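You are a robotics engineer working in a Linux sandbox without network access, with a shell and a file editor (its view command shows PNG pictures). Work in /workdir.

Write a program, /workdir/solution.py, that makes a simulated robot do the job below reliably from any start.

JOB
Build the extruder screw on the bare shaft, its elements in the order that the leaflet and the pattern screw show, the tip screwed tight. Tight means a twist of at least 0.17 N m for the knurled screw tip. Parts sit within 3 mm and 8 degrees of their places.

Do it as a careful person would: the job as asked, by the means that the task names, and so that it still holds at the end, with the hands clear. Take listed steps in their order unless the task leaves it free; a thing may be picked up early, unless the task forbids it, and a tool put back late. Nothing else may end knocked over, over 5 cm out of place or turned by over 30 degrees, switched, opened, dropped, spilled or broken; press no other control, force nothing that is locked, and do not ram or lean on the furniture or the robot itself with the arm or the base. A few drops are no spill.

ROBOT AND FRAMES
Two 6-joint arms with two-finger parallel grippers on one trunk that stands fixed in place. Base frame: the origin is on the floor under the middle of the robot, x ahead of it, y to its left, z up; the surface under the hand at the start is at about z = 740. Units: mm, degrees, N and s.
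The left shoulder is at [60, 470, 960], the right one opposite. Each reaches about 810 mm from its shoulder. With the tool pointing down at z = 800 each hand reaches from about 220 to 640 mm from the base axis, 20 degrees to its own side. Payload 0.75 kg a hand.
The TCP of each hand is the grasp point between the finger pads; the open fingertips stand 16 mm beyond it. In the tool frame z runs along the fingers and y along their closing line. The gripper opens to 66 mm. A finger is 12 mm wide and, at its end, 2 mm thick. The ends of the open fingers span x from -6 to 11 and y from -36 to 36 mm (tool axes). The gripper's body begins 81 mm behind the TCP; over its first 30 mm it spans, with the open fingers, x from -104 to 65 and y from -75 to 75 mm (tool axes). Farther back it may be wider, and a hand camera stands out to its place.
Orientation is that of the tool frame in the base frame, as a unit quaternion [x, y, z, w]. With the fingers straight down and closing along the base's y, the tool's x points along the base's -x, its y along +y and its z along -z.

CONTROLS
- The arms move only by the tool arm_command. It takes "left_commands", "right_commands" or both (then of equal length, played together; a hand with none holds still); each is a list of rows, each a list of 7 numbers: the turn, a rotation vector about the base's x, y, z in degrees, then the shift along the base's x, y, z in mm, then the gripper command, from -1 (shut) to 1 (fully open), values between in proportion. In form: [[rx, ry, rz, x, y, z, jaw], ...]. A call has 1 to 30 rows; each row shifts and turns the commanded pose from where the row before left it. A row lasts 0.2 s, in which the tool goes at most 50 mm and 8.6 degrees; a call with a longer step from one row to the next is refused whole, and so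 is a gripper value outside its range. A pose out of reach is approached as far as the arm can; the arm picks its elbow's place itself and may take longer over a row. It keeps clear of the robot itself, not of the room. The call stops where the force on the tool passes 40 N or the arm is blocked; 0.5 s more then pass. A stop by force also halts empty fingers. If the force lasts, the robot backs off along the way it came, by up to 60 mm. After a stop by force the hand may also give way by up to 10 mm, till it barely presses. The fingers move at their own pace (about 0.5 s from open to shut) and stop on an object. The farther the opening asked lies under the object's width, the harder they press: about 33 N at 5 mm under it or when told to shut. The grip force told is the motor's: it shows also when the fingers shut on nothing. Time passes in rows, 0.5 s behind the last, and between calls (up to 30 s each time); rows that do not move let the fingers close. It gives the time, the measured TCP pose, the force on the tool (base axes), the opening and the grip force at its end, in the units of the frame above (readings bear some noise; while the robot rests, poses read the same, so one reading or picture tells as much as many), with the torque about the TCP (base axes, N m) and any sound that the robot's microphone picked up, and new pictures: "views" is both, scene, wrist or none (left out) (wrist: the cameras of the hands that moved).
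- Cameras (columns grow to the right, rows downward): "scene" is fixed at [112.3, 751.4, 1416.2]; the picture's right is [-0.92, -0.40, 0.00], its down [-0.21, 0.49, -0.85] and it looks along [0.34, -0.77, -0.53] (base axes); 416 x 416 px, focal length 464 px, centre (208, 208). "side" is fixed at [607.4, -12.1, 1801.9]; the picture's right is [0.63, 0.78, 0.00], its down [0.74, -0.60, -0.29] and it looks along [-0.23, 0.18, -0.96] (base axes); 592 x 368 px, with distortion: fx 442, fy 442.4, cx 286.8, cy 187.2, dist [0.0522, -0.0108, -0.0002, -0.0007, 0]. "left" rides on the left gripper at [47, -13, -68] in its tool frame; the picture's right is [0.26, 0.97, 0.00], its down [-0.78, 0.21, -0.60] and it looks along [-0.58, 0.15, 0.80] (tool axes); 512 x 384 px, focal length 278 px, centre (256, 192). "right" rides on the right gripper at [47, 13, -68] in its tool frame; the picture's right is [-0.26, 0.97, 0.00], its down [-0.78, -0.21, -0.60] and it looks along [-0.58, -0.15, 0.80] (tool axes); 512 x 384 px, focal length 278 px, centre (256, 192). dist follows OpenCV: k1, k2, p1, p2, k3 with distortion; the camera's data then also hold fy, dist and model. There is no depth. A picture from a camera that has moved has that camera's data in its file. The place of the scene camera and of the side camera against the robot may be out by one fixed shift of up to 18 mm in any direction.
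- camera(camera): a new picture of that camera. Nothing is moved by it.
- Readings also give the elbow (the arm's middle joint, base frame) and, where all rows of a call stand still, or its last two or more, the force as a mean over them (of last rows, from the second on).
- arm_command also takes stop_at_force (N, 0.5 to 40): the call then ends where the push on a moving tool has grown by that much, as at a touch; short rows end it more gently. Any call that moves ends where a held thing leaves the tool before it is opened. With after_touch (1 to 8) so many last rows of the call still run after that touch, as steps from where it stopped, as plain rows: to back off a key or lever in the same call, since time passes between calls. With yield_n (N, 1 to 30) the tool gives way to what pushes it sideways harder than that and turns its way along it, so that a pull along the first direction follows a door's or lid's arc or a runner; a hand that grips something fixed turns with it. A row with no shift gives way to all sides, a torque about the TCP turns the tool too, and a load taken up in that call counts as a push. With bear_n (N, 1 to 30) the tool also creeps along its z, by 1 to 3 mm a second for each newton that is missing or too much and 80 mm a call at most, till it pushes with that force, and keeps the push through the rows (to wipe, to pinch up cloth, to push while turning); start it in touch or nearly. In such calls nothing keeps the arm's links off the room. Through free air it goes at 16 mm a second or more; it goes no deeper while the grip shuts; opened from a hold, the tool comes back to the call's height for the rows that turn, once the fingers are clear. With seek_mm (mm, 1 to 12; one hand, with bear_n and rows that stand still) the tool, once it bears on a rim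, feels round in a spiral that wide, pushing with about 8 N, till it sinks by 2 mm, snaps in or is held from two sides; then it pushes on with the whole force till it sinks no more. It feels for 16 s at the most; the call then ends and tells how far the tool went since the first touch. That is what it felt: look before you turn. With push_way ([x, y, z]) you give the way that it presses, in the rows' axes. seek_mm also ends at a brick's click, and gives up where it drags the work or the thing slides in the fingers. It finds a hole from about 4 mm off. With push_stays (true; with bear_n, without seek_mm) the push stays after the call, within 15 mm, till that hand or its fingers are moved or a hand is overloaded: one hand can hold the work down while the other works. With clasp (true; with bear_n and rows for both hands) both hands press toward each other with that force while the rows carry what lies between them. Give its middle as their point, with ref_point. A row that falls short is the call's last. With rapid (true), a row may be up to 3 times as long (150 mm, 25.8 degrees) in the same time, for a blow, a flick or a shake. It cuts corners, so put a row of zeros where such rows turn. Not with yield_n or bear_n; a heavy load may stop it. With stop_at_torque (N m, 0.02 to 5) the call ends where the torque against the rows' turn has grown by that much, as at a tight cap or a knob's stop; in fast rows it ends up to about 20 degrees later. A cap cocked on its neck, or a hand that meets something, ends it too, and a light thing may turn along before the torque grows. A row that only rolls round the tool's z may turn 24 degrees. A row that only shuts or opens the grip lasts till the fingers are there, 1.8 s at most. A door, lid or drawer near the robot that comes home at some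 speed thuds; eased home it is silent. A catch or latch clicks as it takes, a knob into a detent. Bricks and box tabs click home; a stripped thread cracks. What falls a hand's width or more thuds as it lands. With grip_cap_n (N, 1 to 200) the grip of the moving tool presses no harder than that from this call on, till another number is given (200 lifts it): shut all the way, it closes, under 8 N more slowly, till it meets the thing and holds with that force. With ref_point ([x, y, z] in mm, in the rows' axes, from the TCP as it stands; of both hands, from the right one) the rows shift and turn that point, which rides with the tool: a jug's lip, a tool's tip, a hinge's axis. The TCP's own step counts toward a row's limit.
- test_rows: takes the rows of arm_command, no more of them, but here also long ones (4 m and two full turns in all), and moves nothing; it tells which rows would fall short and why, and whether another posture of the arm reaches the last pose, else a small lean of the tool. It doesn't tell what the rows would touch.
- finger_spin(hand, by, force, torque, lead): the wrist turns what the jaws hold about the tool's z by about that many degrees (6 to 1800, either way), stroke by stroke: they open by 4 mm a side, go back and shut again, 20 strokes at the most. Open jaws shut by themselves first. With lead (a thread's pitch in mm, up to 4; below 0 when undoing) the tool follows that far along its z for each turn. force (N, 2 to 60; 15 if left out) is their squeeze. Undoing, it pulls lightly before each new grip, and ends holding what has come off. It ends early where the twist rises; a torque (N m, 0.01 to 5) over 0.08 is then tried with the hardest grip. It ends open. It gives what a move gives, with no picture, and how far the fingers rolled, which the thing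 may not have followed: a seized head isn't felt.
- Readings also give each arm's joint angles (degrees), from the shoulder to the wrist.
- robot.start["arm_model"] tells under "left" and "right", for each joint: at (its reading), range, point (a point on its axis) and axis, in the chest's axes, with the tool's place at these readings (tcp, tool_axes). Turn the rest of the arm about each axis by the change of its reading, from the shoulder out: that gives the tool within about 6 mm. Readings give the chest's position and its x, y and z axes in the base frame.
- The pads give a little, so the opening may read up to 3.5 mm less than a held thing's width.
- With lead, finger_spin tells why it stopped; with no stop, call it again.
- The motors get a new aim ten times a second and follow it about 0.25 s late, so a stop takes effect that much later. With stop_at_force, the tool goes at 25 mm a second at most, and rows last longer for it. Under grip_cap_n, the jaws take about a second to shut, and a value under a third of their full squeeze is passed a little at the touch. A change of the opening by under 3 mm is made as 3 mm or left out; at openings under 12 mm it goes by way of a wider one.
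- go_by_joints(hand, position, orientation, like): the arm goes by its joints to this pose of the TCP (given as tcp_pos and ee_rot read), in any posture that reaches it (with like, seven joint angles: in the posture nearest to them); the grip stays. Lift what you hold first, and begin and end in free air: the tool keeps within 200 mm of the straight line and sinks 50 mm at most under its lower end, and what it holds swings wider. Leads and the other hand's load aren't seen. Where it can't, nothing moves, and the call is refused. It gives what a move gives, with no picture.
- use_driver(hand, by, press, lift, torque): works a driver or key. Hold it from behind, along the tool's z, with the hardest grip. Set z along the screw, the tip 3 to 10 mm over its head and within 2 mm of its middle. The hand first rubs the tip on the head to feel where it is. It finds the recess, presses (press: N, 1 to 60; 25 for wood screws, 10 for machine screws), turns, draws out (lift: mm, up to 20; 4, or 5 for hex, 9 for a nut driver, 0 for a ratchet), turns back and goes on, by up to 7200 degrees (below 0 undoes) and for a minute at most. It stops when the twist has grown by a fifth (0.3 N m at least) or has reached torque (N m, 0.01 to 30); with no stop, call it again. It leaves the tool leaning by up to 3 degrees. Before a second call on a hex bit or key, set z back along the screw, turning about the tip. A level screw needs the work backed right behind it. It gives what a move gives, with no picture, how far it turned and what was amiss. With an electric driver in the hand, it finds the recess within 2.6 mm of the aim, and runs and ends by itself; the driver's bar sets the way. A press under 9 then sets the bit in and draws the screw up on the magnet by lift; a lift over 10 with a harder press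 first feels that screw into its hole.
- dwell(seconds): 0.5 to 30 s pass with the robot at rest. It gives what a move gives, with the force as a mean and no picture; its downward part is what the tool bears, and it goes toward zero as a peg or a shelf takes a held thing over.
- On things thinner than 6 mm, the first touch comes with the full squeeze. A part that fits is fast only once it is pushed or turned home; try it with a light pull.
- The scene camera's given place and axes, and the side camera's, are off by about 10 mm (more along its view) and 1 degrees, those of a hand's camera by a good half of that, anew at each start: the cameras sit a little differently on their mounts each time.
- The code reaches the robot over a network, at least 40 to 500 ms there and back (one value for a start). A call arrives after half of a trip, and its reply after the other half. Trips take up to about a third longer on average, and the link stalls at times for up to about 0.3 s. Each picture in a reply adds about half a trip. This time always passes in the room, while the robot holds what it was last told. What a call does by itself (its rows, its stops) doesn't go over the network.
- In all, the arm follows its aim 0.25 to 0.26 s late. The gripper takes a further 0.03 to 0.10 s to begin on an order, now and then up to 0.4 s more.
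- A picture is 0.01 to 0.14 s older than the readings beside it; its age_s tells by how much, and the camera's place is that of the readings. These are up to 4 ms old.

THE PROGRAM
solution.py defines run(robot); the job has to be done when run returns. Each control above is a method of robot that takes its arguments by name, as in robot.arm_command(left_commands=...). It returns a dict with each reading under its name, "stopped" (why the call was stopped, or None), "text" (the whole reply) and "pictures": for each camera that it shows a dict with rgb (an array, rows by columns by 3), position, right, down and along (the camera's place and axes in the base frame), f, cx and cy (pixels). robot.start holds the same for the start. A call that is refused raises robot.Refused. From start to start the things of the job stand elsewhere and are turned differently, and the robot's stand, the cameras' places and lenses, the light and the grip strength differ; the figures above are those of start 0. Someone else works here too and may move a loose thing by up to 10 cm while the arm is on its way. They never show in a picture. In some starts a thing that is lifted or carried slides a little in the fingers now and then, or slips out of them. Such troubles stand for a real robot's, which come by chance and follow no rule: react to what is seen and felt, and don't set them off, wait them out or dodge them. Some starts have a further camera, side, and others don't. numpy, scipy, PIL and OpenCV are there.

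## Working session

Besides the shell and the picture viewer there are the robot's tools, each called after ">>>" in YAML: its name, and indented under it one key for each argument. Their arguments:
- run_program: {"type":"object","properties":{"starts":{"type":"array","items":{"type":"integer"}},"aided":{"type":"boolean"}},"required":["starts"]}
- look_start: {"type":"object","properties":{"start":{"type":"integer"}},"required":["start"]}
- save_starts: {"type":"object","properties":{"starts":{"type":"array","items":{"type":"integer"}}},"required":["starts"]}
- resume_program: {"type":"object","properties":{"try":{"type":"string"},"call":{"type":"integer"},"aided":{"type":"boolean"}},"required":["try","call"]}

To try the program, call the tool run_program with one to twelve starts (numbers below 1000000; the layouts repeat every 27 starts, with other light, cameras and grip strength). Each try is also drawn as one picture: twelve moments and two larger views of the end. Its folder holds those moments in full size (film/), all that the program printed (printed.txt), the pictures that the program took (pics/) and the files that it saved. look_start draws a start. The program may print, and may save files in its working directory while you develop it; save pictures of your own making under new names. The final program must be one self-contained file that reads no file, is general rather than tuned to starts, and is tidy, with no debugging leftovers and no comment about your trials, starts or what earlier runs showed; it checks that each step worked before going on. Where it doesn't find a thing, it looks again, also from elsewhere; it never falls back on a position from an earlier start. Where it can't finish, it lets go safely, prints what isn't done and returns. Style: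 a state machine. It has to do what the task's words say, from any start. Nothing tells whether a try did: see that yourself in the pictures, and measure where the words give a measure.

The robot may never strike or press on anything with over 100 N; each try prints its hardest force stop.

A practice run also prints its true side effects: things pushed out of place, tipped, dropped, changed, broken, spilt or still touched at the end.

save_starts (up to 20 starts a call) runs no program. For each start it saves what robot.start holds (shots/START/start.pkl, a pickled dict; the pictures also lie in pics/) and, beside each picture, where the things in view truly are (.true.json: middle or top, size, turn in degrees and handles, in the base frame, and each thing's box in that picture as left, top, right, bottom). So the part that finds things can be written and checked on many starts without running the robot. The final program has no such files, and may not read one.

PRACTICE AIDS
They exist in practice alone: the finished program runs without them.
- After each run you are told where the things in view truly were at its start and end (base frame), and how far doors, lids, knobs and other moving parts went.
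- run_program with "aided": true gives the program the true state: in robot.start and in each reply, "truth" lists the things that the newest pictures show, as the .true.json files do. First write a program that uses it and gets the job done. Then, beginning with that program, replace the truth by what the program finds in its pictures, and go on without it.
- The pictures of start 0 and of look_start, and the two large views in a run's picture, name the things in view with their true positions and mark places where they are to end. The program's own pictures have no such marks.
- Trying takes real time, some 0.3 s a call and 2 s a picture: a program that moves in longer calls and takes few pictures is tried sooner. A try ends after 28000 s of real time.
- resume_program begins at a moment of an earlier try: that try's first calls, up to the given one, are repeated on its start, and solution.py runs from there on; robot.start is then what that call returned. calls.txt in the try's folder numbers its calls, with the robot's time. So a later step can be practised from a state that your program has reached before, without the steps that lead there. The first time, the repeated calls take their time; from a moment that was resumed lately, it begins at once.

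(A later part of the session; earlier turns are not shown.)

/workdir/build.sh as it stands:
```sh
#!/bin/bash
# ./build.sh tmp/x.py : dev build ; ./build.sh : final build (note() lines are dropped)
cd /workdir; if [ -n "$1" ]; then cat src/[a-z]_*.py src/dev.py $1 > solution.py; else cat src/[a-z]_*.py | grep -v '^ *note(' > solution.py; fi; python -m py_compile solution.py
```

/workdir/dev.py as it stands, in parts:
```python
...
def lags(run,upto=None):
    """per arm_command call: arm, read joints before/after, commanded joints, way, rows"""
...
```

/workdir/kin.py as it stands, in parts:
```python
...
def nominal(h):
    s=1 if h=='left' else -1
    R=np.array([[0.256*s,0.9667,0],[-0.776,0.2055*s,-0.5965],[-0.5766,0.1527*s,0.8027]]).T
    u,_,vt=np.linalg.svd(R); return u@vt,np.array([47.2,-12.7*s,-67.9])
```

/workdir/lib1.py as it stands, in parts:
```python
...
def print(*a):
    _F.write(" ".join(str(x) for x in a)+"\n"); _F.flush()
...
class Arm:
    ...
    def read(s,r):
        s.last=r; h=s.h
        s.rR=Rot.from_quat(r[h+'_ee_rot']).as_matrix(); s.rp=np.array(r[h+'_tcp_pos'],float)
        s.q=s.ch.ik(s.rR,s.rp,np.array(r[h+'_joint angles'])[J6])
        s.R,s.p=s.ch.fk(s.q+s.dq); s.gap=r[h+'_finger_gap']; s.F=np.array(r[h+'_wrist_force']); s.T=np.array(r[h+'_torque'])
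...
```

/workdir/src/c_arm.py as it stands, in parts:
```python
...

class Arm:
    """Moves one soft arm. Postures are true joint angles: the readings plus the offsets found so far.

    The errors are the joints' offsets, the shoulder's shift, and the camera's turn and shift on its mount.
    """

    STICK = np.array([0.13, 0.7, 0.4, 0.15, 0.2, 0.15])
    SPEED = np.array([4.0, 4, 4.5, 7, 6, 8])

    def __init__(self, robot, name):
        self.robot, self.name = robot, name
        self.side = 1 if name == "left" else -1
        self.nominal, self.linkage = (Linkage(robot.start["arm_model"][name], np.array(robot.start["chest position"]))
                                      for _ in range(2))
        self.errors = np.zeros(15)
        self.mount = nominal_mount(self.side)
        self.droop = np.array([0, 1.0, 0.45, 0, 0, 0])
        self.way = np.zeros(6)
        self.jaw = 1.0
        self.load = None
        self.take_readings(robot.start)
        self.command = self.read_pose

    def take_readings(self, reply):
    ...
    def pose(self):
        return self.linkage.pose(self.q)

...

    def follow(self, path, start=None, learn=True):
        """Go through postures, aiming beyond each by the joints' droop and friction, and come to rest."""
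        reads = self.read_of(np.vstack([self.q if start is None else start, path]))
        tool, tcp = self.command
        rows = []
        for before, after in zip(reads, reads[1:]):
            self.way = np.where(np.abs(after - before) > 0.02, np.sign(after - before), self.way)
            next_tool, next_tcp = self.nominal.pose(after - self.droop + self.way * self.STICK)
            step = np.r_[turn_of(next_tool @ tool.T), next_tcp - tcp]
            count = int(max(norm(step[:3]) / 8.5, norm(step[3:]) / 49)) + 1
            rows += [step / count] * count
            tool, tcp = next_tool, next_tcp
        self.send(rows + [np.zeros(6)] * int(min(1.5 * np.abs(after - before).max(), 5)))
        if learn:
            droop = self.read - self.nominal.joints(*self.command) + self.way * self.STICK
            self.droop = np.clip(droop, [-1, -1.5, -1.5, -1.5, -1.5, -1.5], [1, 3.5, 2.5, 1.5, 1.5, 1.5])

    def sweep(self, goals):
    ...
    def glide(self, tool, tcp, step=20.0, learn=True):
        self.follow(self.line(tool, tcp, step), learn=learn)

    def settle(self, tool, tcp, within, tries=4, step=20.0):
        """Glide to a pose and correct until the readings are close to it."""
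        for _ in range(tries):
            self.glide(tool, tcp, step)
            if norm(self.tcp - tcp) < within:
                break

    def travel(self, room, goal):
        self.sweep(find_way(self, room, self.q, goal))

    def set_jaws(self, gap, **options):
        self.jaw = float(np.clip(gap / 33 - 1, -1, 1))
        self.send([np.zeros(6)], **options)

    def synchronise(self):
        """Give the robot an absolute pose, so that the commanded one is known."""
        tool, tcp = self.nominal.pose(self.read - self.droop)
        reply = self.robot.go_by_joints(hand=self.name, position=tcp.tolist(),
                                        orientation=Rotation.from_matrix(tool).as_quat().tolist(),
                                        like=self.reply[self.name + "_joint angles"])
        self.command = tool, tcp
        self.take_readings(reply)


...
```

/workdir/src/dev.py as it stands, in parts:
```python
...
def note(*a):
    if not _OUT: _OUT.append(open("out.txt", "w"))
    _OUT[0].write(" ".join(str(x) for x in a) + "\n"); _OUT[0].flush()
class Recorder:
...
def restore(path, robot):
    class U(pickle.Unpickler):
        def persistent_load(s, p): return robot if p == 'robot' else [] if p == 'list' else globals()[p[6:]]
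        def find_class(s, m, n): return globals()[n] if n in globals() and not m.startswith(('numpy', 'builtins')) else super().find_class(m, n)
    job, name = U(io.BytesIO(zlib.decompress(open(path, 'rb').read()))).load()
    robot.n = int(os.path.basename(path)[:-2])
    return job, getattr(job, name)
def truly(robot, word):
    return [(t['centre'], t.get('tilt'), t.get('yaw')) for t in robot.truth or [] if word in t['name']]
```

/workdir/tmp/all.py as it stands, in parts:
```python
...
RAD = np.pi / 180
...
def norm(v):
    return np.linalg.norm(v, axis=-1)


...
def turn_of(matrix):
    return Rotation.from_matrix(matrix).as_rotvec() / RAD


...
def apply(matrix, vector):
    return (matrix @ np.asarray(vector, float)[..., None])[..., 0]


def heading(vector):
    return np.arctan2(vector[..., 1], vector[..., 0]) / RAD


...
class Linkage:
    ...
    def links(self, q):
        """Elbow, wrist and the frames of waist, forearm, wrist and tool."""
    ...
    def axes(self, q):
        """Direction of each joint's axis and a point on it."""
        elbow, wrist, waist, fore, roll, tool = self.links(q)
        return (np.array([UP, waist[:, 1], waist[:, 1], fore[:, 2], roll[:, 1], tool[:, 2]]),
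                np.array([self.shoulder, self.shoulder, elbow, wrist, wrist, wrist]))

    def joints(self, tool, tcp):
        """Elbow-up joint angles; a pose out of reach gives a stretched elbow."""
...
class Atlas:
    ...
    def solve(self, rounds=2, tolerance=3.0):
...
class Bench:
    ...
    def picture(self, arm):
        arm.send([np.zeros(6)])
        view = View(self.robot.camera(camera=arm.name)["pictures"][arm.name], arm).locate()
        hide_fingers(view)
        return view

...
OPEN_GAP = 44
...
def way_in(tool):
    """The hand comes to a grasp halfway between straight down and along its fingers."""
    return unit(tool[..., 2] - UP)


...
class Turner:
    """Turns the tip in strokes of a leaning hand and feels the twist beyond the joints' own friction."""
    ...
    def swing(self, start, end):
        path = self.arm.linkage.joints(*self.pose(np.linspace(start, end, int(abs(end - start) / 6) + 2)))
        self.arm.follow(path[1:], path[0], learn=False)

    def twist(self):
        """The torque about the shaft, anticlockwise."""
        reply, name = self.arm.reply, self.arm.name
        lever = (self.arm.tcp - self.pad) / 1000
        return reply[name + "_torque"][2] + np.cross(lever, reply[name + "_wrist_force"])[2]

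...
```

```bash
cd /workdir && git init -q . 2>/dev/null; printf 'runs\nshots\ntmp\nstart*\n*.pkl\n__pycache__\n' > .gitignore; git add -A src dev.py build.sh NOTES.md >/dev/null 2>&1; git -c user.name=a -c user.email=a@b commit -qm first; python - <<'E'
s=open('/workdir/src/c_arm.py').read()
s=s.replace('''    STICK = np.array([0.13, 0.7, 0.4, 0.15, 0.2, 0.15])
''','')
s=s.replace('''        self.droop = np.array([0, 1.0, 0.45, 0, 0, 0])
        self.way = np.zeros(6)
''','''        self.lag = Lag(self.nominal)
''')
s=s.replace('''class Arm:
''','''class Lag:
    """How far each joint rests from its aim: it droops, and friction holds it back. A Kalman filter learns both."""

    NOISE = np.array([0.08, 0.07, 0.08, 0.15, 0.15, 0.15])

    def __init__(self, linkage):
        self.linkage = linkage
        self.way = np.zeros(6)
        self.sizes = np.array([(0, 0.1), (0.9, 0.65), (0.6, 0.35), (0, 0.15), (0, 0.15), (0, 0.15)])
        self.doubt = np.tile(np.diag([0.3, 0.15]) ** 2, (6, 1, 1))

    def terms(self, read):
        elbow, wrist, waist, _, _, tool = self.linkage.links(read)
        middle = 0.3 * elbow + 0.55 * wrist + 60 * tool[:, 2] - 0.85 * self.linkage.shoulder
        loads = np.array([1, max(middle @ waist[:, 0] / 235, 0.3), 1, 1, 1, 1])
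        return loads[:, None] * np.c_[np.ones(6), -self.way]

    def aim(self, before, after):
        """Where to aim the joints so that they go from one posture to another."""
        self.way = np.where(np.abs(after - before) > 0.02, np.sign(after - before), self.way)
        self.doubt += np.diag([1, 0.2]) ** 2 * (0.03 ** 2 + 0.0004 * np.abs(after - before).sum())
        return after - (self.terms(after) * self.sizes).sum(1)

    def learn(self, aim, read):
        terms = self.terms(read)
        spread = apply(self.doubt, terms)
        gain = spread / ((terms * spread).sum(1) + self.NOISE ** 2)[:, None]
        self.sizes += gain * np.clip(read - aim - (terms * self.sizes).sum(1), -1, 1)[:, None]
        self.sizes = np.clip(self.sizes, [-1.5, 0], [2.5, 1.3])
        self.doubt -= gain[:, :, None] * spread[:, None]


class Arm:
''')
s=s.replace('''            self.way = np.where(np.abs(after - before) > 0.02, np.sign(after - before), self.way)
            next_tool, next_tcp = self.nominal.pose(after - self.droop + self.way * self.STICK)
''','''            next_tool, next_tcp = self.nominal.pose(self.lag.aim(before, after))
''')
s=s.replace('''            droop = self.read - self.nominal.joints(*self.command) + self.way * self.STICK
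            self.droop = np.clip(droop, [-1, -1.5, -1.5, -1.5, -1.5, -1.5], [1, 3.5, 2.5, 1.5, 1.5, 1.5])
''','''            self.lag.learn(self.nominal.joints(*self.command), self.read)
''')
s=s.replace('''        """Glide to a pose and correct until the readings are close to it."""
        for _ in range(tries):
            self.glide(tool, tcp, step)
            if norm(self.tcp - tcp) < within:
                break
''','''        """Glide to a pose and correct until the readings are close to it; the jerky wrist rests meanwhile."""
        self.glide(tool, tcp, step)
        for _ in range(tries - 1):
            note("  settle", self.tcp - tcp, turn_of(self.pose[0] @ tool.T))
            if norm(turn_of(self.pose[0] @ tool.T)) > 1.2:
                self.glide(tool, tcp, step)
            elif norm(self.tcp - tcp) > within:
                spins, pivots = self.linkage.axes(self.q)
                moves = np.cross(spins, self.tcp - pivots)[:3] * RAD
                change = np.linalg.solve(moves @ moves.T + np.eye(3) / 2, moves @ (tcp - self.tcp))
                self.follow([self.q + np.r_[change, 0, 0, 0]])
            else:
                break
''')
s=s.replace("self.nominal.pose(self.read - self.droop)","self.nominal.pose(self.lag.aim(self.read, self.read))")
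s=s.replace('''    def follow(self, path, start=None, learn=True):''','''    def follow(self, path, start=None, learn=True, **options):''')
s=s.replace("max(), 5)))","max(), 5)), **options)")
open('/workdir/src/c_arm.py','w').write(s)
E
cat > tmp/k.py <<'E'
from dev import *
L=lags('024_start0')
def grav(a,q):
    el,wr,_,_,_,tool=a.nominal.links(q); sp,pv=a.nominal.axes(q); sh=a.nominal.shoulder
    pts=[((sh+el)/2,0.8,1),((el+wr)/2,0.7,2),(wr+100*tool[:,2],0.9,5)]
    return np.array([sum(m*9.8*np.cross(p-pv[j],[0,0,-1])@sp[j]/1000 for p,m,last in pts if j<=last) for j in range(6)])
X=np.array([(grav(l['arm'],l['q'])[1],l['arm'].lag.terms(l['q'])[1,0]) for l in L[::20]]); print(X.T, X[:,0]/X[:,1])
E
./py tmp/k.py
cat > tmp/x.py <<'E'
def run(robot):
    robot = Recorder(robot)
    job, state = restore('/workdir/runs/027_start0/states/572.z', robot)
    B = job.bench
    for a in B.arms: a.lag = Lag(a.nominal); a.take_readings(robot.start)
    B.busy = arm = B.arms[1]; arm.jaw = OPEN_GAP / 33 - 1; arm.synchronise()
    tool, tcp = arm.pose; arm.glide(tool, tcp - 45 * way_in(tool))
    def tip(): return truly(robot, 'tip')[0][2], [x[2] for x in truly(robot, 'meter') if x[0][2] > 950]
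    def begin(t, az):
        t.arm.settle(*t.pose(az), 0.7, 5, step=10); note('begin', t.lean, t.pad[2], t.arm.tcp - t.pose(az)[1], t.arm.lag.sizes[1:3].ravel()); t.arm.set_jaws(0)
    def go(t, az):
        t.arm.set_jaws(OPEN_GAP); B.travel(t.arm, t.arm.linkage.joints(*t.pose(az, 45))); t.arm.glide(*t.pose(az)); B.picture(t.arm)
    def off(t):
        tool, tcp = t.arm.pose; t.arm.glide(tool, tcp - 45 * way_in(tool))
    up = Turner(B, B.arms[0], 0, 0, 0); up.pad[2] = 977
    B.arms[0].synchronise()
    az0 = heading(B.stud - B.arms[0].linkage.shoulder) + 60
    go(up, az0); arm = up.arm
    for k, n in enumerate((24, 14, 14, 14)):
        begin(up, az0)
        for i in range(n):
            up.swing(az0 - 3 * i, az0 - 3 * i - 3); note(' up', arm.twist, arm.gap, arm.tcp - up.pose(az0 - 3 * i - 3)[1], tip())
        arm.set_jaws(OPEN_GAP); up.swing(az0 - 3 * n, az0)
    off(up)
    arm = B.arms[1]
    for lean, level in ((45, 976.5), (45, 978.5), (35, 977), (55, 976.5), (45, 980)):
        t = Turner(B, arm, 45, 0, 0); t.pad[2] = 976.5
        go(t, 20)
        for k in range(4):
            begin(t, 20); t.swing(20, 80); note(' undo', tip()); arm.set_jaws(OPEN_GAP); t.swing(80, 20)
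            if tip()[0] > -85: break
        t = Turner(B, arm, lean, 0, 0); t.pad[2] = level
        arm.glide(*t.pose(20)); t.swing(20, 90)
        for k in range(5):
            begin(t, 90); end = 90
            for i in range(5):
                t.swing(end, end - 10); end -= 10; note(' tilt', round(t.twist(), 2), arm.gap, arm.tcp - t.pose(end)[1], tip())
            arm.set_jaws(OPEN_GAP); t.swing(end, 90)
        off(t)
E
./build.sh tmp/x.py
```

```text
[[2.26 7.67 1.76 9.35 7.05 8.43 8.33 6.63 6.35 7.41 7.28 7.33 7.42 6.08 8.71 7.05 7.26 5.85 6.79 8.34 6.75 6.86 6.81 8.6  8.56]
 [0.45 1.46 0.38 1.76 1.29 1.58 1.54 1.26 1.19 1.39 1.37 1.38 1.4  1.17 1.65 1.34 1.37 1.05 1.3  1.58 1.27 1.3  1.31 1.67 1.66]] [5.02 5.26 4.63 5.3  5.48 5.34 5.41 5.27 5.33 5.32 5.32 5.33 5.32 5.21 5.27 5.27 5.32 5.58 5.23 5.27 5.32 5.26 5.19 5.15 5.16]bash: git: command not found
```

>>> resume_program:
  try: "027_start0"
  call: 915
  aided: true

```text
start 0: the program ran to its end; ended at 2102 s after 515 calls; force stops 0; side effects: none; picture: runs/029_start0/film.png
truly, at the start (base frame, mm): feed element middle [485.0, 143.0, 752.0], turned -129.0 degrees; feed element middle [300.0, 29.0, 752.0], turned 28.0 degrees; metering element middle [443.0, 315.0, 748.0], turned -72.0 degrees; kneading block middle [337.0, 249.0, 750.0], turned 27.0 degrees; kneading block middle [227.0, 26.0, 750.0], turned 66.0 degrees; reverse element middle [366.0, -90.0, 746.0], turned 53.0 degrees; feed element middle [403.0, -23.0, 752.0], turned -144.0 degrees; metering element middle [404.0, 208.0, 748.0], turned -106.0 degrees; toothed mixer middle [258.0, 171.0, 747.0], turned 8.0 degrees; metering element middle [476.0, 37.0, 748.0], turned 91.0 degrees; metering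 element middle [533.0, 159.0, 748.0], turned -173.0 degrees; knurled screw tip middle [474.0, -197.0, 752.0], turned -162.0 degrees
truly, at the end (base frame, mm): feed element middle [390.0, 100.0, 776.0], turned -90.0 degrees; feed element middle [390.0, 100.0, 800.0], turned -90.0 degrees; metering element middle [390.0, 100.0, 820.0], turned 89.0 degrees; kneading block middle [390.0, 100.0, 838.0], turned -91.0 degrees; kneading block middle [390.0, 100.0, 858.0], turned 90.0 degrees; reverse element middle [390.0, 100.0, 874.0], turned 90.0 degrees; feed element middle [390.0, 100.0, 892.0], turned -87.0 degrees; metering element middle [390.0, 100.0, 912.0], turned -90.0 degrees; toothed mixer middle [390.0, 100.0, 927.0], turned 85.0 degrees; metering element middle [390.0, 100.0, 958.0], turned 84.0 degrees; metering element middle [390.0, 100.0, 942.0], turned 84.0 degrees; knurled screw tip middle [390.0, 100.0, 980.0], turned 165.0 degrees; leaflet middle [716.0, 162.0, 873.0], turned -89.0 degrees
```

```bash
cd /workdir && grep -v settle runs/029_start0/out.txt
```

```text
begin 0 977.0 [ 0.03 -0.17  0.01] [0.81 0.54 0.5  0.32]
 up 0.03 22.2 [ 0.22 -0.22  0.01] (-60.0, [85.0])
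 up 0.04 22.2 [ 0.21 -0.17  0.01] (-63.0, [85.0])
 up 0.04 22.2 [ 0.2  -0.22  0.01] (-66.0, [85.0])
 up 0.06 22.2 [ 0.19 -0.16 -0.02] (-69.0, [85.0])
 up 0.09 22.2 [ 0.2  -0.21 -0.  ] (-72.0, [85.0])
 up 0.1 22.2 [ 0.1  -0.16 -0.01] (-75.0, [85.0])
 up 0.12 22.2 [ 0.12 -0.21  0.01] (-78.0, [85.0])
 up 0.12 22.2 [ 0.12 -0.16 -0.  ] (-81.0, [85.0])
 up 0.11 22.2 [ 0.04 -0.21  0.02] (-84.0, [85.0])
 up 0.14 22.2 [ 0.05 -0.16 -0.09] (-87.0, [85.0])
 up 0.21 22.2 [ 0.06 -0.21 -0.11] (-89.0, [85.0])
 up 0.22 22.2 [ 0.09 -0.16 -0.11] (-92.0, [84.0])
 up 0.19 22.2 [ 0.22 -0.32 -0.08] (-95.0, [84.0])
 up 0.18 22.2 [ 0.04 -0.27 -0.1 ] (-98.0, [84.0])
 up 0.27 22.2 [ 0.07 -0.23 -0.08] (-101.0, [84.0])
 up 0.28 22.2 [ 0.09 -0.18 -0.1 ] (-104.0, [84.0])
 up 0.35 22.2 [ 0.02 -0.24 -0.12] (-106.0, [84.0])
 up 0.36 22.2 [ 0.16 -0.3  -0.11] (-109.0, [84.0])
 up 0.37 22.2 [ 0.1  -0.27 -0.1 ] (-112.0, [84.0])
 up 0.43 22.2 [ 0.14 -0.33 -0.1 ] (-114.0, [84.0])
 up 0.48 22.2 [ 0.07 -0.29 -0.12] (-117.0, [84.0])
 up 0.53 22.2 [ 0.11 -0.27 -0.21] (-119.0, [84.0])
 up 0.56 22.3 [ 0.16 -0.34 -0.2 ] (-120.0, [84.0])
 up 0.43 22.7 [ 0.29 -0.61 -0.23] (-121.0, [84.0])
begin 0 977.0 [ 0.54 -0.19  0.27] [0.87 0.53 0.53 0.32]
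 up 0.31 23.0 [0.73 0.27 0.95] (-121.0, [84.0])
 up 0.28 23.0 [0.61 0.22 1.03] (-121.0, [84.0])
 up 0.26 23.1 [0.41 0.17 1.22] (-121.0, [84.0])
 up 0.23 23.0 [0.1  0.14 1.57] (-121.0, [84.0])
 up 0.18 23.0 [ 0.01 -0.01  1.69] (-121.0, [84.0])
 up 0.17 22.8 [0.01 0.04 1.78] (-121.0, [84.0])
 up 0.18 22.6 [-0.17  0.09  2.  ] (-121.0, [84.0])
 up 0.19 22.6 [-0.16  0.04  2.09] (-121.0, [84.0])
 up 0.24 22.6 [-0.54  0.09  2.11] (-121.0, [84.0])
 up 0.32 22.4 [-0.63  0.04  2.08] (-121.0, [84.0])
 up 0.42 22.6 [-0.91  0.09  2.09] (-122.0, [84.0])
 up 0.42 22.6 [-1.18  0.35  1.99] (-122.0, [84.0])
 up 0.42 22.8 [-1.75  0.6   1.9 ] (-122.0, [84.0])
 up 0.4 22.9 [-2.22  0.96  1.9 ] (-123.0, [84.0])
begin 0 977.0 [ 0.32 -0.47 -0.01] [0.91 0.58 0.31 0.26]
 up 0.26 22.9 [ 0.33 -0.03  0.36] (-123.0, [84.0])
 up 0.23 23.0 [0.72 0.12 0.35] (-123.0, [84.0])
 up 0.27 23.1 [0.79 0.18 0.4 ] (-123.0, [84.0])
 up 0.22 23.1 [0.62 0.12 0.56] (-123.0, [84.0])
 up 0.2 23.0 [0.42 0.07 0.75] (-123.0, [84.0])
 up 0.17 22.9 [0.32 0.02 0.85] (-123.0, [84.0])
 up 0.19 22.8 [ 0.12 -0.02  0.92] (-123.0, [84.0])
 up 0.13 22.7 [0.04 0.13 1.23] (-123.0, [84.0])
 up 0.15 22.6 [-0.05  0.08  1.32] (-123.0, [84.0])
 up 0.28 22.6 [-0.32  0.13  1.44] (-123.0, [84.0])
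 up 0.37 22.4 [-0.52 -0.01  1.59] (-123.0, [84.0])
 up 0.43 22.6 [-0.9   0.14  1.58] (-124.0, [84.0])
 up 0.44 22.7 [-1.55  0.5   1.41] (-124.0, [84.0])
 up 0.4 22.9 [-1.92  0.85  1.42] (-124.0, [84.0])
begin 0 977.0 [ 0.61 -0.38  0.08] [0.79 0.61 0.47 0.2 ]
 up 0.37 22.6 [ 0.58  0.19 -0.84] (-124.0, [84.0])
 up 0.32 22.8 [ 1.1   0.22 -0.85] (-125.0, [84.0])
 up 0.35 22.9 [ 1.2   0.17 -0.75] (-125.0, [84.0])
 up 0.29 23.0 [ 1.59  0.12 -0.75] (-125.0, [84.0])
 up 0.23 23.0 [ 1.49  0.08 -0.76] (-125.0, [84.0])
 up 0.17 22.9 [ 1.39 -0.07 -0.76] (-125.0, [84.0])
 up 0.15 22.7 [ 1.3  -0.12 -0.77] (-125.0, [84.0])
 up 0.05 22.4 [ 1.31 -0.17 -1.06] (-125.0, [84.0])
 up 0.15 22.2 [ 1.23 -0.23 -1.04] (-125.0, [84.0])
 up 0.24 22.1 [ 1.26 -0.28 -1.02] (-125.0, [84.0])
 up 0.39 22.1 [ 1.26 -0.33 -1.05] (-125.0, [84.0])
 up 0.49 22.2 [ 1.28 -0.38 -1.05] (-125.0, [83.0])
 up 0.39 22.6 [ 1.49 -0.63 -1.1 ] (-126.0, [83.0])
 up 0.39 22.7 [ 1.43 -0.69 -1.14] (-126.0, [83.0])
begin 45 976.5 [-0.58 -0.18 -0.81] [0.74 0.6  1.02 0.13]
 undo (-65.0, [84.0])
begin 45 976.5 [0.32 0.36 0.47] [0.68 0.63 0.8  0.18]
 tilt 0.29 22.4 [0.65 1.96 0.1 ] (-65.0, [83.0])
 tilt 0.18 22.2 [1.15 1.98 0.42] (-74.0, [83.0])
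 tilt 0.06 22.2 [1.63 1.5  0.81] (-84.0, [83.0])
 tilt 0.1 22.2 [1.97 1.42 1.02] (-94.0, [83.0])
 tilt 0.17 22.2 [2.41 0.89 0.98] (-104.0, [83.0])
begin 45 976.5 [-0.03  0.43  3.6 ] [0.75 0.61 0.79 0.26]
 tilt 0.28 22.6 [0.57 0.7  4.64] (-104.0, [83.0])
 tilt 0.22 22.7 [0.44 0.09 4.66] (-106.0, [83.0])
 tilt 0.22 23.0 [1.1  0.13 4.99] (-107.0, [83.0])
 tilt 0.17 23.0 [1.62 1.21 4.8 ] (-107.0, [82.0])
 tilt 0.23 22.6 [1.65 0.36 4.47] (-107.0, [82.0])
begin 45 976.5 [ 0.13  0.22 -0.49] [0.79 0.55 0.66 0.31]
 tilt 0.26 23.0 [0.65 0.32 0.8 ] (-117.0, [83.0])
 tilt 0.23 23.0 [0.81 0.13 0.74] (-126.0, [83.0])
 tilt 0.06 23.0 [1.35 0.35 0.98] (-136.0, [83.0])
 tilt 0.12 22.9 [ 0.69 -0.12  0.82] (-141.0, [83.0])
 tilt 0.18 22.8 [ 0.57 -0.55  1.02] (-148.0, [83.0])
begin 45 976.5 [-0.09  0.15  1.55] [0.73 0.56 0.75 0.34]
 tilt 0.38 23.0 [0.31 0.21 1.78] (-148.0, [83.0])
 tilt 0.35 22.6 [0.61 0.18 1.9 ] (-148.0, [83.0])
 tilt 0.15 22.7 [ 0.95 -0.11  2.17] (-148.0, [83.0])
 tilt 0.26 23.1 [ 0.86 -0.16  2.04] (-148.0, [83.0])
 tilt 0.24 22.8 [1.22 0.19 1.99] (-148.0, [83.0])
begin 45 976.5 [ 0.32  0.13 -0.47] [0.69 0.56 0.98 0.35]
 tilt 0.23 22.9 [0.54 1.51 0.24] (-149.0, [83.0])
 tilt 0.06 22.4 [1.09 0.81 1.05] (-149.0, [83.0])
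 tilt 0.08 22.3 [1.22 0.78 0.95] (-157.0, [83.0])
 tilt 0.14 22.3 [1.35 0.35 0.85] (-166.0, [83.0])
 tilt 0.19 22.3 [1.76 0.41 0.75] (-176.0, [83.0])
begin 45 976.5 [-0.05 -0.4   0.26] [0.7  0.56 0.58 0.27]
 undo (-117.0, [83.0])
begin 45 976.5 [-0.03 -0.13 -0.37] [0.65 0.56 1.12 0.29]
 undo (-87.0, [103.0])
begin 45 976.5 [-0.2  -0.26 -0.  ] [0.67 0.56 0.72 0.34]
 undo (-40.0, [96.0])
begin 45 978.5 [0.75 0.47 2.09] [0.61 0.6  0.9  0.48]
 tilt 0.23 23.0 [0.67 0.42 2.18] (-51.0, [95.0])
 tilt 0.13 23.0 [0.87 0.31 2.18] (-61.0, [95.0])
 tilt 0.08 23.0 [0.95 0.44 2.39] (-72.0, [95.0])
 tilt 0.08 23.0 [1.24 0.33 2.44] (-81.0, [94.0])
 tilt 0.13 23.0 [1.59 0.15 2.33] (-91.0, [94.0])
begin 45 978.5 [ 0.48 -0.68 -0.37] [0.63 0.58 0.89 0.36]
 tilt 0.26 22.6 [ 0.26 -1.24  0.28] (-100.0, [94.0])
 tilt 0.25 22.6 [ 0.34 -0.59  0.34] (-108.0, [94.0])
 tilt 0.12 22.8 [ 0.47 -0.57  0.56] (-112.0, [94.0])
 tilt 0.17 23.1 [ 0.77 -0.34  0.38] (-113.0, [94.0])
 tilt 0.25 22.8 [ 0.32 -0.76  0.38] (-113.0, [94.0])
begin 45 978.5 [-0.31 -0.19 -0.15] [0.66 0.58 0.89 0.36]
 tilt 0.31 23.0 [0.55 0.22 0.34] (-113.0, [94.0])
 tilt 0.25 22.6 [0.8  0.83 0.01] (-113.0, [94.0])
 tilt 0.1 22.7 [1.1  0.63 0.11] (-114.0, [94.0])
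 tilt 0.2 23.1 [ 0.4  -0.06  0.2 ] (-114.0, [94.0])
 tilt 0.25 22.9 [-0.02 -1.01  0.05] (-114.0, [94.0])
begin 45 978.5 [0.03 0.15 0.35] [0.68 0.58 0.79 0.36]
 tilt 0.33 23.0 [ 0.31 -0.11  0.39] (-114.0, [94.0])
 tilt 0.26 22.7 [1.04 0.92 0.6 ] (-114.0, [94.0])
 tilt 0.15 22.7 [1.12 0.66 0.69] (-115.0, [94.0])
 tilt 0.22 23.0 [ 0.26 -0.54  0.58] (-115.0, [94.0])
 tilt 0.26 22.9 [-0.26 -1.24  0.66] (-115.0, [94.0])
begin 45 978.5 [-0.29 -0.28 -1.54] [0.7  0.62 0.75 0.29]
 tilt 0.34 23.0 [ 0.16 -0.04 -0.38] (-115.0, [94.0])
 tilt 0.23 22.7 [ 0.81  0.47 -0.35] (-115.0, [94.0])
 tilt 0.16 22.7 [ 0.97  0.12 -0.05] (-115.0, [94.0])
 tilt 0.21 23.0 [ 0.27 -0.59 -0.11] (-116.0, [94.0])
 tilt 0.24 22.9 [-0.32 -1.28 -0.21] (-116.0, [94.0])
begin 45 976.5 [0.33 0.26 1.07] [0.54 0.57 0.95 0.1 ]
 undo (-64.0, [94.0])
begin 35 977.0 [-1.04  0.18 -1.17] [0.53 0.47 1.2  0.08]
 tilt 0.21 22.7 [ 0.54  0.67 -0.77] (-65.0, [94.0])
 tilt 0.13 22.6 [ 0.68  0.49 -0.56] (-74.0, [85.0])
 tilt 0.16 22.6 [ 1.11  0.64 -0.72] (-83.0, [81.0])
 tilt 0.13 22.3 [ 1.11  0.29 -0.43] (-92.0, [80.0])
 tilt 0.17 22.3 [ 1.28 -0.25 -0.19] (-102.0, [80.0])
begin 35 977.0 [-0.03  0.31  0.62] [0.51 0.54 1.29 0.08]
 tilt 0.23 22.2 [ 0.65  1.31 -0.06] (-102.0, [80.0])
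 tilt 0.16 22.2 [1.33 1.41 0.13] (-110.0, [80.0])
 tilt 0.1 22.1 [1.73 1.12 0.03] (-121.0, [80.0])
 tilt 0.08 22.2 [ 1.86  0.99 -0.08] (-130.0, [80.0])
 tilt 0.12 22.2 [2.27 0.51 0.01] (-140.0, [80.0])
begin 35 977.0 [ 0.2   1.13 -0.05] [0.63 0.52 0.82 0.1 ]
 tilt 0.26 23.6 [ 0.35  0.44 -2.51] (-140.0, [80.0])
 tilt 0.19 23.1 [ 0.33 -0.91 -2.37] (-140.0, [80.0])
 tilt 0.17 22.9 [ 0.38 -0.83 -2.55] (-147.0, [80.0])
 tilt 0.27 23.4 [ 0.84 -0.17 -1.99] (-148.0, [80.0])
 tilt 0.14 22.7 [ 1.43  0.05 -0.4 ] (-148.0, [80.0])
begin 35 977.0 [0.59 0.13 1.51] [0.79 0.53 0.13 0.08]
 tilt 0.32 23.0 [ 0.2  -0.62  1.49] (-148.0, [80.0])
 tilt 0.29 22.6 [-0.12 -1.59  1.43] (-148.0, [80.0])
 tilt 0.36 22.8 [ 0.68 -0.57  1.56] (-148.0, [80.0])
 tilt 0.24 23.1 [ 0.04 -1.02  1.47] (-148.0, [80.0])
 tilt 0.27 22.8 [-0.06 -1.1   1.32] (-148.0, [80.0])
begin 35 977.0 [0.1  0.   0.05] [0.79 0.52 0.82 0.12]
 tilt 0.31 23.0 [0.59 1.43 3.31] (-148.0, [80.0])
 tilt 0.23 22.6 [0.85 0.64 3.3 ] (-148.0, [80.0])
 tilt 0.3 22.8 [0.96 0.46 3.23] (-148.0, [80.0])
 tilt 0.23 23.1 [ 0.69 -0.32  3.51] (-148.0, [80.0])
 tilt 0.23 22.8 [ 0.86 -0.56  3.24] (-148.0, [80.0])
begin 45 976.5 [-0.47  0.01 -0.1 ] [0.43 0.56 1.4  0.12]
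 undo (-106.0, [81.0])
begin 45 976.5 [ 0.67 -0.18 -3.55] [0.6  0.59 1.16 0.09]
 undo (-87.0, [96.0])
begin 45 976.5 [-0.28  0.38  0.51] [0.58 0.61 1.59 0.09]
 undo (-27.0, [95.0])
begin 55 976.5 [ 0.45 -0.32  1.19] [0.6  0.59 0.89 0.16]
 tilt 0.28 22.8 [ 0.27 -0.2   1.31] (-37.0, [95.0])
 tilt 0.14 22.8 [ 0.53 -0.03  1.64] (-47.0, [95.0])
 tilt 0.04 22.8 [0.66 0.01 1.61] (-56.0, [95.0])
 tilt 0.16 22.7 [0.56 0.18 1.74] (-66.0, [95.0])
 tilt 0.24 22.7 [0.66 0.08 1.48] (-75.0, [95.0])
begin 55 976.5 [-1.24  1.3   1.13] [0.64 0.59 0.85 0.32]
 tilt 0.29 23.0 [0.46 0.65 1.  ] (-87.0, [95.0])
 tilt 0.3 23.0 [0.84 0.44 0.89] (-96.0, [95.0])
 tilt -0.01 23.0 [1.13 0.78 1.22] (-103.0, [94.0])
 tilt 0.23 23.0 [1.23 0.29 1.02] (-110.0, [94.0])
 tilt 0.31 22.9 [ 0.97 -0.32  1.18] (-117.0, [94.0])
begin 55 976.5 [ 0.14  0.32 -0.29] [0.63 0.57 0.65 0.33]
 tilt 0.31 23.1 [ 0.57  0.21 -1.67] (-123.0, [94.0])
 tilt 0.34 23.2 [ 0.35 -0.63 -1.47] (-128.0, [94.0])
 tilt 0.08 23.3 [-0.14 -1.03 -0.66] (-130.0, [92.0])
 tilt 0.28 23.3 [-0.02 -0.8  -0.14] (-138.0, [84.0])
 tilt 0.26 22.6 [-0.02 -0.79  0.64] (-141.0, [84.0])
begin 55 976.5 [ 0.79 -0.18  0.61] [0.66 0.55 0.61 0.32]
 tilt 0.34 22.9 [0.56 0.21 0.79] (-146.0, [84.0])
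 tilt 0.36 22.3 [1.   0.89 1.26] (-146.0, [84.0])
 tilt 0.07 22.6 [1.05 0.27 1.  ] (-152.0, [84.0])
 tilt 0.14 22.7 [1.15 0.31 1.02] (-161.0, [84.0])
 tilt 0.24 22.7 [1.46 0.1  1.01] (-171.0, [84.0])
begin 55 976.5 [-0.45 -0.19  0.32] [0.64 0.56 0.73 0.33]
 tilt 0.27 22.3 [0.46 0.99 0.47] (-173.0, [84.0])
 tilt 0.24 22.3 [0.74 0.9  0.7 ] (178.0, [84.0])
 tilt 0.08 22.3 [1.34 0.76 0.89] (169.0, [84.0])
 tilt 0.13 22.4 [1.28 0.54 0.77] (160.0, [84.0])
 tilt 0.22 22.4 [1.75 0.49 0.76] (151.0, [84.0])
begin 45 976.5 [ 0.36 -0.88 -0.44] [0.46 0.51 1.14 0.55]
 undo (165.0, [84.0])
begin 45 980.0 [0.48 1.11 3.  ] [0.61 0.53 0.92 0.21]
 tilt 0.4 23.0 [0.45 0.25 3.47] (165.0, [84.0])
 tilt 0.28 23.0 [ 0.67 -0.04  3.59] (165.0, [84.0])
 tilt 0.07 22.4 [0.81 0.28 3.7 ] (165.0, [84.0])
 tilt 0.37 22.7 [ 0.29 -0.53  3.68] (165.0, [84.0])
 tilt 0.36 23.1 [ 0.6  -0.42  3.67] (165.0, [84.0])
begin 45 980.0 [ 0.1  -0.26  0.07] [0.56 0.56 1.05 0.29]
 tilt 0.42 23.0 [0.27 0.01 0.03] (165.0, [84.0])
 tilt 0.28 23.0 [0.68 0.26 0.29] (165.0, [84.0])
 tilt 0.17 22.6 [1.23 0.4  0.27] (165.0, [84.0])
 tilt 0.36 22.7 [ 0.21 -0.81  0.5 ] (165.0, [84.0])
 tilt 0.26 23.1 [ 0.84 -0.15  0.76] (165.0, [84.0])
begin 45 980.0 [ 0.28 -0.06  0.06] [0.56 0.54 0.94 0.29]
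 tilt 0.53 23.0 [ 0.42  0.59 -0.88] (165.0, [84.0])
 tilt 0.23 23.0 [ 0.83  0.86 -0.65] (165.0, [84.0])
 tilt 0.08 22.6 [ 1.24  0.67 -0.48] (165.0, [84.0])
 tilt 0.27 22.7 [ 0.51 -0.6  -0.4 ] (165.0, [84.0])
 tilt 0.32 23.1 [ 0.55 -0.32 -0.27] (165.0, [84.0])
begin 45 980.0 [ 0.07 -0.17  0.1 ] [0.64 0.58 0.78 0.28]
 tilt 0.36 23.0 [ 0.21 -0.5   0.4 ] (165.0, [84.0])
 tilt 0.19 23.0 [0.61 0.26 0.4 ] (165.0, [84.0])
 tilt 0.12 22.6 [1.07 0.27 0.54] (165.0, [84.0])
 tilt 0.23 22.7 [ 0.32 -0.49  0.65] (165.0, [84.0])
 tilt 0.34 23.1 [ 0.49 -0.52  0.65] (165.0, [84.0])
begin 45 980.0 [ 0.69 -0.86 -1.28] [0.58 0.63 1.06 0.43]
 tilt 0.49 23.0 [ 0.3  -0.12 -1.13] (165.0, [84.0])
 tilt 0.32 23.0 [ 0.39 -0.67 -0.98] (165.0, [84.0])
 tilt 0.14 22.6 [ 0.77 -0.04 -0.67] (165.0, [84.0])
 tilt 0.29 22.8 [ 0.62 -0.41 -0.61] (165.0, [84.0])
 tilt 0.33 23.1 [ 1.35  0.16 -0.41] (165.0, [84.0])
```

```bash
cd /workdir
grep -v -e ' tilt' -e ' up ' -e undo runs/029_start0/out.txt | sed -n 18,150p
```

```text
  settle [-0.38 -0.06  1.26] [-0.26  0.13 -0.03]
begin 0 977.0 [ 0.61 -0.38  0.08] [0.79 0.61 0.47 0.2 ]
  settle [-0.22 -0.28  2.47] [ 0.22 -0.1  -0.09]
  settle [-0.32 -0.09  2.57] [ 0.22 -0.1  -0.1 ]
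  settle [-0.05  0.13  2.55] [ 0.33 -0.11 -0.02]
  settle [-0.61  0.16 -2.4 ] [ 0.05  0.19 -0.09]
begin 45 976.5 [-0.58 -0.18 -0.81] [0.74 0.6  1.02 0.13]
  settle [1.01 0.5  3.93] [ 0.25 -0.37 -0.02]
  settle [0.32 0.36 0.47] [ 0.07 -0.35 -0.06]
begin 45 976.5 [0.32 0.36 0.47] [0.68 0.63 0.8  0.18]
  settle [ 0.22 -1.54 -3.78] [-0.39  0.07 -0.04]
  settle [-0.38  0.23  2.32] [0.07 0.08 0.15]
  settle [-0.53  0.84  2.47] [0.23 0.   0.39]
  settle [-0.52 -0.41 -4.71] [-0.53  0.64  0.47]
begin 45 976.5 [-0.03  0.43  3.6 ] [0.75 0.61 0.79 0.26]
  settle [0.15 0.15 1.39] [ 0.13 -0.12  0.02]
  settle [ 0.51 -0.62 -2.46] [-0.46 -0.07  0.04]
  settle [ 0.13  0.22 -0.49] [-0.33 -0.33  0.01]
begin 45 976.5 [ 0.13  0.22 -0.49] [0.79 0.55 0.66 0.31]
  settle [-0.32  0.66  0.75] [ 0.19  0.03 -0.34]
  settle [-0.41  0.65  0.63] [ 0.18 -0.03 -0.19]
  settle [ 0.04 -0.18 -1.36] [ 0.11  0.1  -0.04]
  settle [ 0.31 -0.68  0.06] [ 0.08 -0.01 -0.01]
begin 45 976.5 [-0.09  0.15  1.55] [0.73 0.56 0.75 0.34]
  settle [ 0.71 -0.98 -0.33] [ 0.04  0.02 -0.08]
  settle [ 0.32  0.13 -0.47] [-0.01 -0.07 -0.12]
begin 45 976.5 [ 0.32  0.13 -0.47] [0.69 0.56 0.98 0.35]
  settle [-0.52 -0.15  0.81] [-0.12 -0.22 -0.1 ]
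  settle [0.94 0.34 1.1 ] [-0.   -0.3  -0.07]
  settle [ 0.89  0.52 -1.03] [-0.1  -0.31  0.17]
  settle [-0.05 -0.4   0.26] [-0.17 -0.21  0.28]
begin 45 976.5 [-0.05 -0.4   0.26] [0.7  0.56 0.58 0.27]
  settle [-1.21 -0.49 -2.25] [-0.17  0.03 -0.07]
  settle [-0.03 -0.13 -0.37] [ 0.04 -0.02 -0.  ]
begin 45 976.5 [-0.03 -0.13 -0.37] [0.65 0.56 1.12 0.29]
  settle [0.28 1.15 1.16] [0.27 0.15 0.19]
  settle [0.24 1.09 1.97] [0.4  0.03 0.27]
  settle [-0.2  -0.26 -0.  ] [0.12 0.11 0.04]
begin 45 976.5 [-0.2  -0.26 -0.  ] [0.67 0.56 0.72 0.34]
  settle [0.37 0.45 1.63] [-0.2  -0.49  0.41]
  settle [-0.24  0.21 -1.09] [-0.22 -0.55  0.6 ]
  settle [ 2.16 -1.75 -0.07] [-0.1  -0.67  0.3 ]
  settle [1.36 0.72 2.78] [ 0.21 -0.95  0.35]
begin 45 978.5 [0.75 0.47 2.09] [0.61 0.6  0.9  0.48]
  settle [-1.34  0.3  -0.87] [0.04 0.31 0.01]
  settle [0.56 0.36 0.92] [ 0.02 -0.09 -0.1 ]
  settle [ 0.79 -0.04  1.44] [-0.01 -0.33  0.06]
  settle [ 0.68 -0.27 -0.94] [-0.27 -0.24  0.02]
begin 45 978.5 [ 0.48 -0.68 -0.37] [0.63 0.58 0.89 0.36]
  settle [-0.31 -0.19 -0.15] [0.12 0.37 0.1 ]
begin 45 978.5 [-0.31 -0.19 -0.15] [0.66 0.58 0.89 0.36]
  settle [ 0.86 -0.25 -0.14] [-0.11 -0.18 -0.12]
  settle [-0.65  0.84  0.18] [-0.11 -0.24  0.03]
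  settle [0.03 0.15 0.35] [-0.01 -0.34  0.09]
begin 45 978.5 [0.03 0.15 0.35] [0.68 0.58 0.79 0.36]
  settle [-0.94 -0.22 -1.41] [-0.28  0.33 -0.1 ]
  settle [0.92 0.81 2.67] [ 0.35 -0.05 -0.17]
  settle [1.45 0.31 2.72] [ 0.25 -0.1  -0.28]
  settle [ 0.19  0.15 -1.85] [ 0.1  -0.11 -0.21]
begin 45 978.5 [-0.29 -0.28 -1.54] [0.7  0.62 0.75 0.29]
  settle [-0.5  -1.07 -2.58] [-0.68  0.15  0.07]
  settle [ 0.78 -0.71 -1.23] [-0.78 -0.1   0.09]
  settle [ 0.07 -0.94  3.61] [-0.57 -0.31  0.27]
  settle [ 0.46 -0.01  5.02] [-0.2  -0.52  0.45]
begin 45 976.5 [0.33 0.26 1.07] [0.54 0.57 0.95 0.1 ]
  settle [-0.03  0.5  -0.58] [-0.09 -0.05  0.3 ]
  settle [ 0.32 -0.45  4.98] [ 0.29 -0.29  0.06]
  settle [-2.62  1.07 -0.83] [-0.05 -0.34  0.13]
  settle [-2.02  0.57 -1.06] [-0.06 -0.38  0.29]
begin 35 977.0 [-1.04  0.18 -1.17] [0.53 0.47 1.2  0.08]
  settle [ 0.76 -0.71 -1.02] [-0.15  0.01 -0.15]
  settle [ 0.52 -0.81  0.24] [-0.17 -0.12  0.28]
  settle [-0.03  0.31  0.62] [-0.04 -0.34  0.15]
begin 35 977.0 [-0.03  0.31  0.62] [0.51 0.54 1.29 0.08]
  settle [-0.59  0.62  1.95] [ 0.03 -0.1   0.19]
  settle [-0.29  0.47 -2.67] [-0.16  0.11  0.05]
  settle [-0.47  0.17 -1.87] [-0.16  0.11  0.05]
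  settle [0.15 0.56 3.84] [ 0.44 -0.33  0.23]
begin 35 977.0 [ 0.2   1.13 -0.05] [0.63 0.52 0.82 0.1 ]
  settle [ 0.12 -0.08  1.7 ] [0.02 0.11 0.08]
  settle [ 0.18 -0.12 -1.23] [-0.15  0.26  0.14]
  settle [ 0.65  0.4  -1.82] [-0.09  0.2   0.05]
  settle [0.59 0.13 1.31] [0.1  0.04 0.07]
begin 35 977.0 [0.59 0.13 1.51] [0.79 0.53 0.13 0.08]
  settle [ 0.03 -1.88 -3.86] [-0.42  0.25 -0.12]
  settle [ 0.48 -0.63 -2.03] [-0.33  0.18 -0.2 ]
  settle [0.1  0.   0.05] [-0.2  -0.03 -0.35]
begin 35 977.0 [0.1  0.   0.05] [0.79 0.52 0.82 0.12]
  settle [ 0.1   0.79 -1.05] [ 0.03 -0.17  0.12]
  settle [-0.29  0.04 -1.43] [-0.07 -0.2   0.1 ]
  settle [-0.31 -0.28  2.71] [ 0.23 -0.39  0.08]
  settle [-0.47  0.01 -0.1 ] [ 0.24 -0.38  0.12]
begin 45 976.5 [-0.47  0.01 -0.1 ] [0.43 0.56 1.4  0.12]
  settle [-0.05 -0.37 -2.48] [-0.36  0.14 -0.06]
  settle [ 0.09 -0.89 -1.64] [-0.37  0.13 -0.33]
  settle [ 0.72 -0.71  3.28] [-0.09  0.03 -0.39]
  settle [0.62 0.44 2.5 ] [ 0.02 -0.16 -0.23]
begin 45 976.5 [ 0.67 -0.18 -3.55] [0.6  0.59 1.16 0.09]
  settle [-2.2   0.55 -2.56] [ 0.01 -0.03  0.15]
  settle [ 1.17 -0.82  1.04] [ 0.2  -0.09 -0.07]
  settle [ 0.87 -0.37  2.63] [ 0.51 -0.03 -0.2 ]
  settle [ 0.49 -0.31 -2.77] [-0.19  0.03 -0.08]
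begin 45 976.5 [-0.28  0.38  0.51] [0.58 0.61 1.59 0.09]
  settle [-2.29 -0.75 -1.55] [-0.67 -0.15  0.64]
  settle [ 0.56 -1.71 -3.69] [-0.68  0.01  0.37]
  settle [ 0.63 -0.88 -2.23] [-0.7  -0.19  0.34]
  settle [ 0.54 -0.54 -0.31] [-0.51 -0.36  0.34]
begin 55 976.5 [ 0.45 -0.32  1.19] [0.6  0.59 0.89 0.16]
  settle [ 1.12 -1.11 -1.93] [-0.44 -0.04 -0.27]
  settle [-0.85 -0.24 -0.24] [-0.37 -0.33  0.12]
  settle [-1.12  0.99 -0.27] [-0.19 -0.36  0.2 ]
  settle [-1.54  1.38  0.62] [-0.04 -0.31  0.48]
begin 55 976.5 [-1.24  1.3   1.13] [0.64 0.59 0.85 0.32]
  settle [1.28 0.2  2.12] [ 0.37  0.12 -0.29]
  settle [ 0.14  0.32 -0.29] [-0.08 -0.1  -0.12]
begin 55 976.5 [ 0.14  0.32 -0.29] [0.63 0.57 0.65 0.33]
  settle [-0.57 -0.66 -1.56] [-0.45  0.03 -0.06]
  settle [-1.25  0.47  1.08] [-0.21 -0.21  0.25]
  settle [ 0.96 -0.03 -1.25] [-0.4   0.04  0.1 ]
  settle [0.9  0.02 0.49] [-0.05  0.06  0.11]
begin 55 976.5 [ 0.79 -0.18  0.61] [0.66 0.55 0.61 0.32]
  settle [-0.45 -0.19  0.32] [0.23 0.15 0.19]
begin 55 976.5 [-0.45 -0.19  0.32] [0.64 0.56 0.73 0.33]
  settle [-0.59 -0.05 -1.99] [-0.1   0.16 -0.04]
  settle [ 0.19 -0.01  2.72] [ 0.25 -0.02  0.07]
  settle [ 0.54 -0.55 -3.18] [-0.32  0.15 -0.16]
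  settle [0.76 0.4  3.19] [ 0.48 -0.16 -0.38]
begin 45 976.5 [ 0.36 -0.88 -0.44] [0.46 0.51 1.14 0.55]
  settle [ 0.01 -1.37 -1.58] [-0.69  0.04  1.  ]
  settle [-3.4   0.23 -2.56] [-0.45  0.22  0.12]
  settle [0.71 1.33 3.5 ] [ 0.36 -0.05 -0.21]
  settle [-0.68 -0.95 -4.39] [-0.3   0.75 -0.26]
begin 45 980.0 [0.48 1.11 3.  ] [0.61 0.53 0.92 0.21]
```

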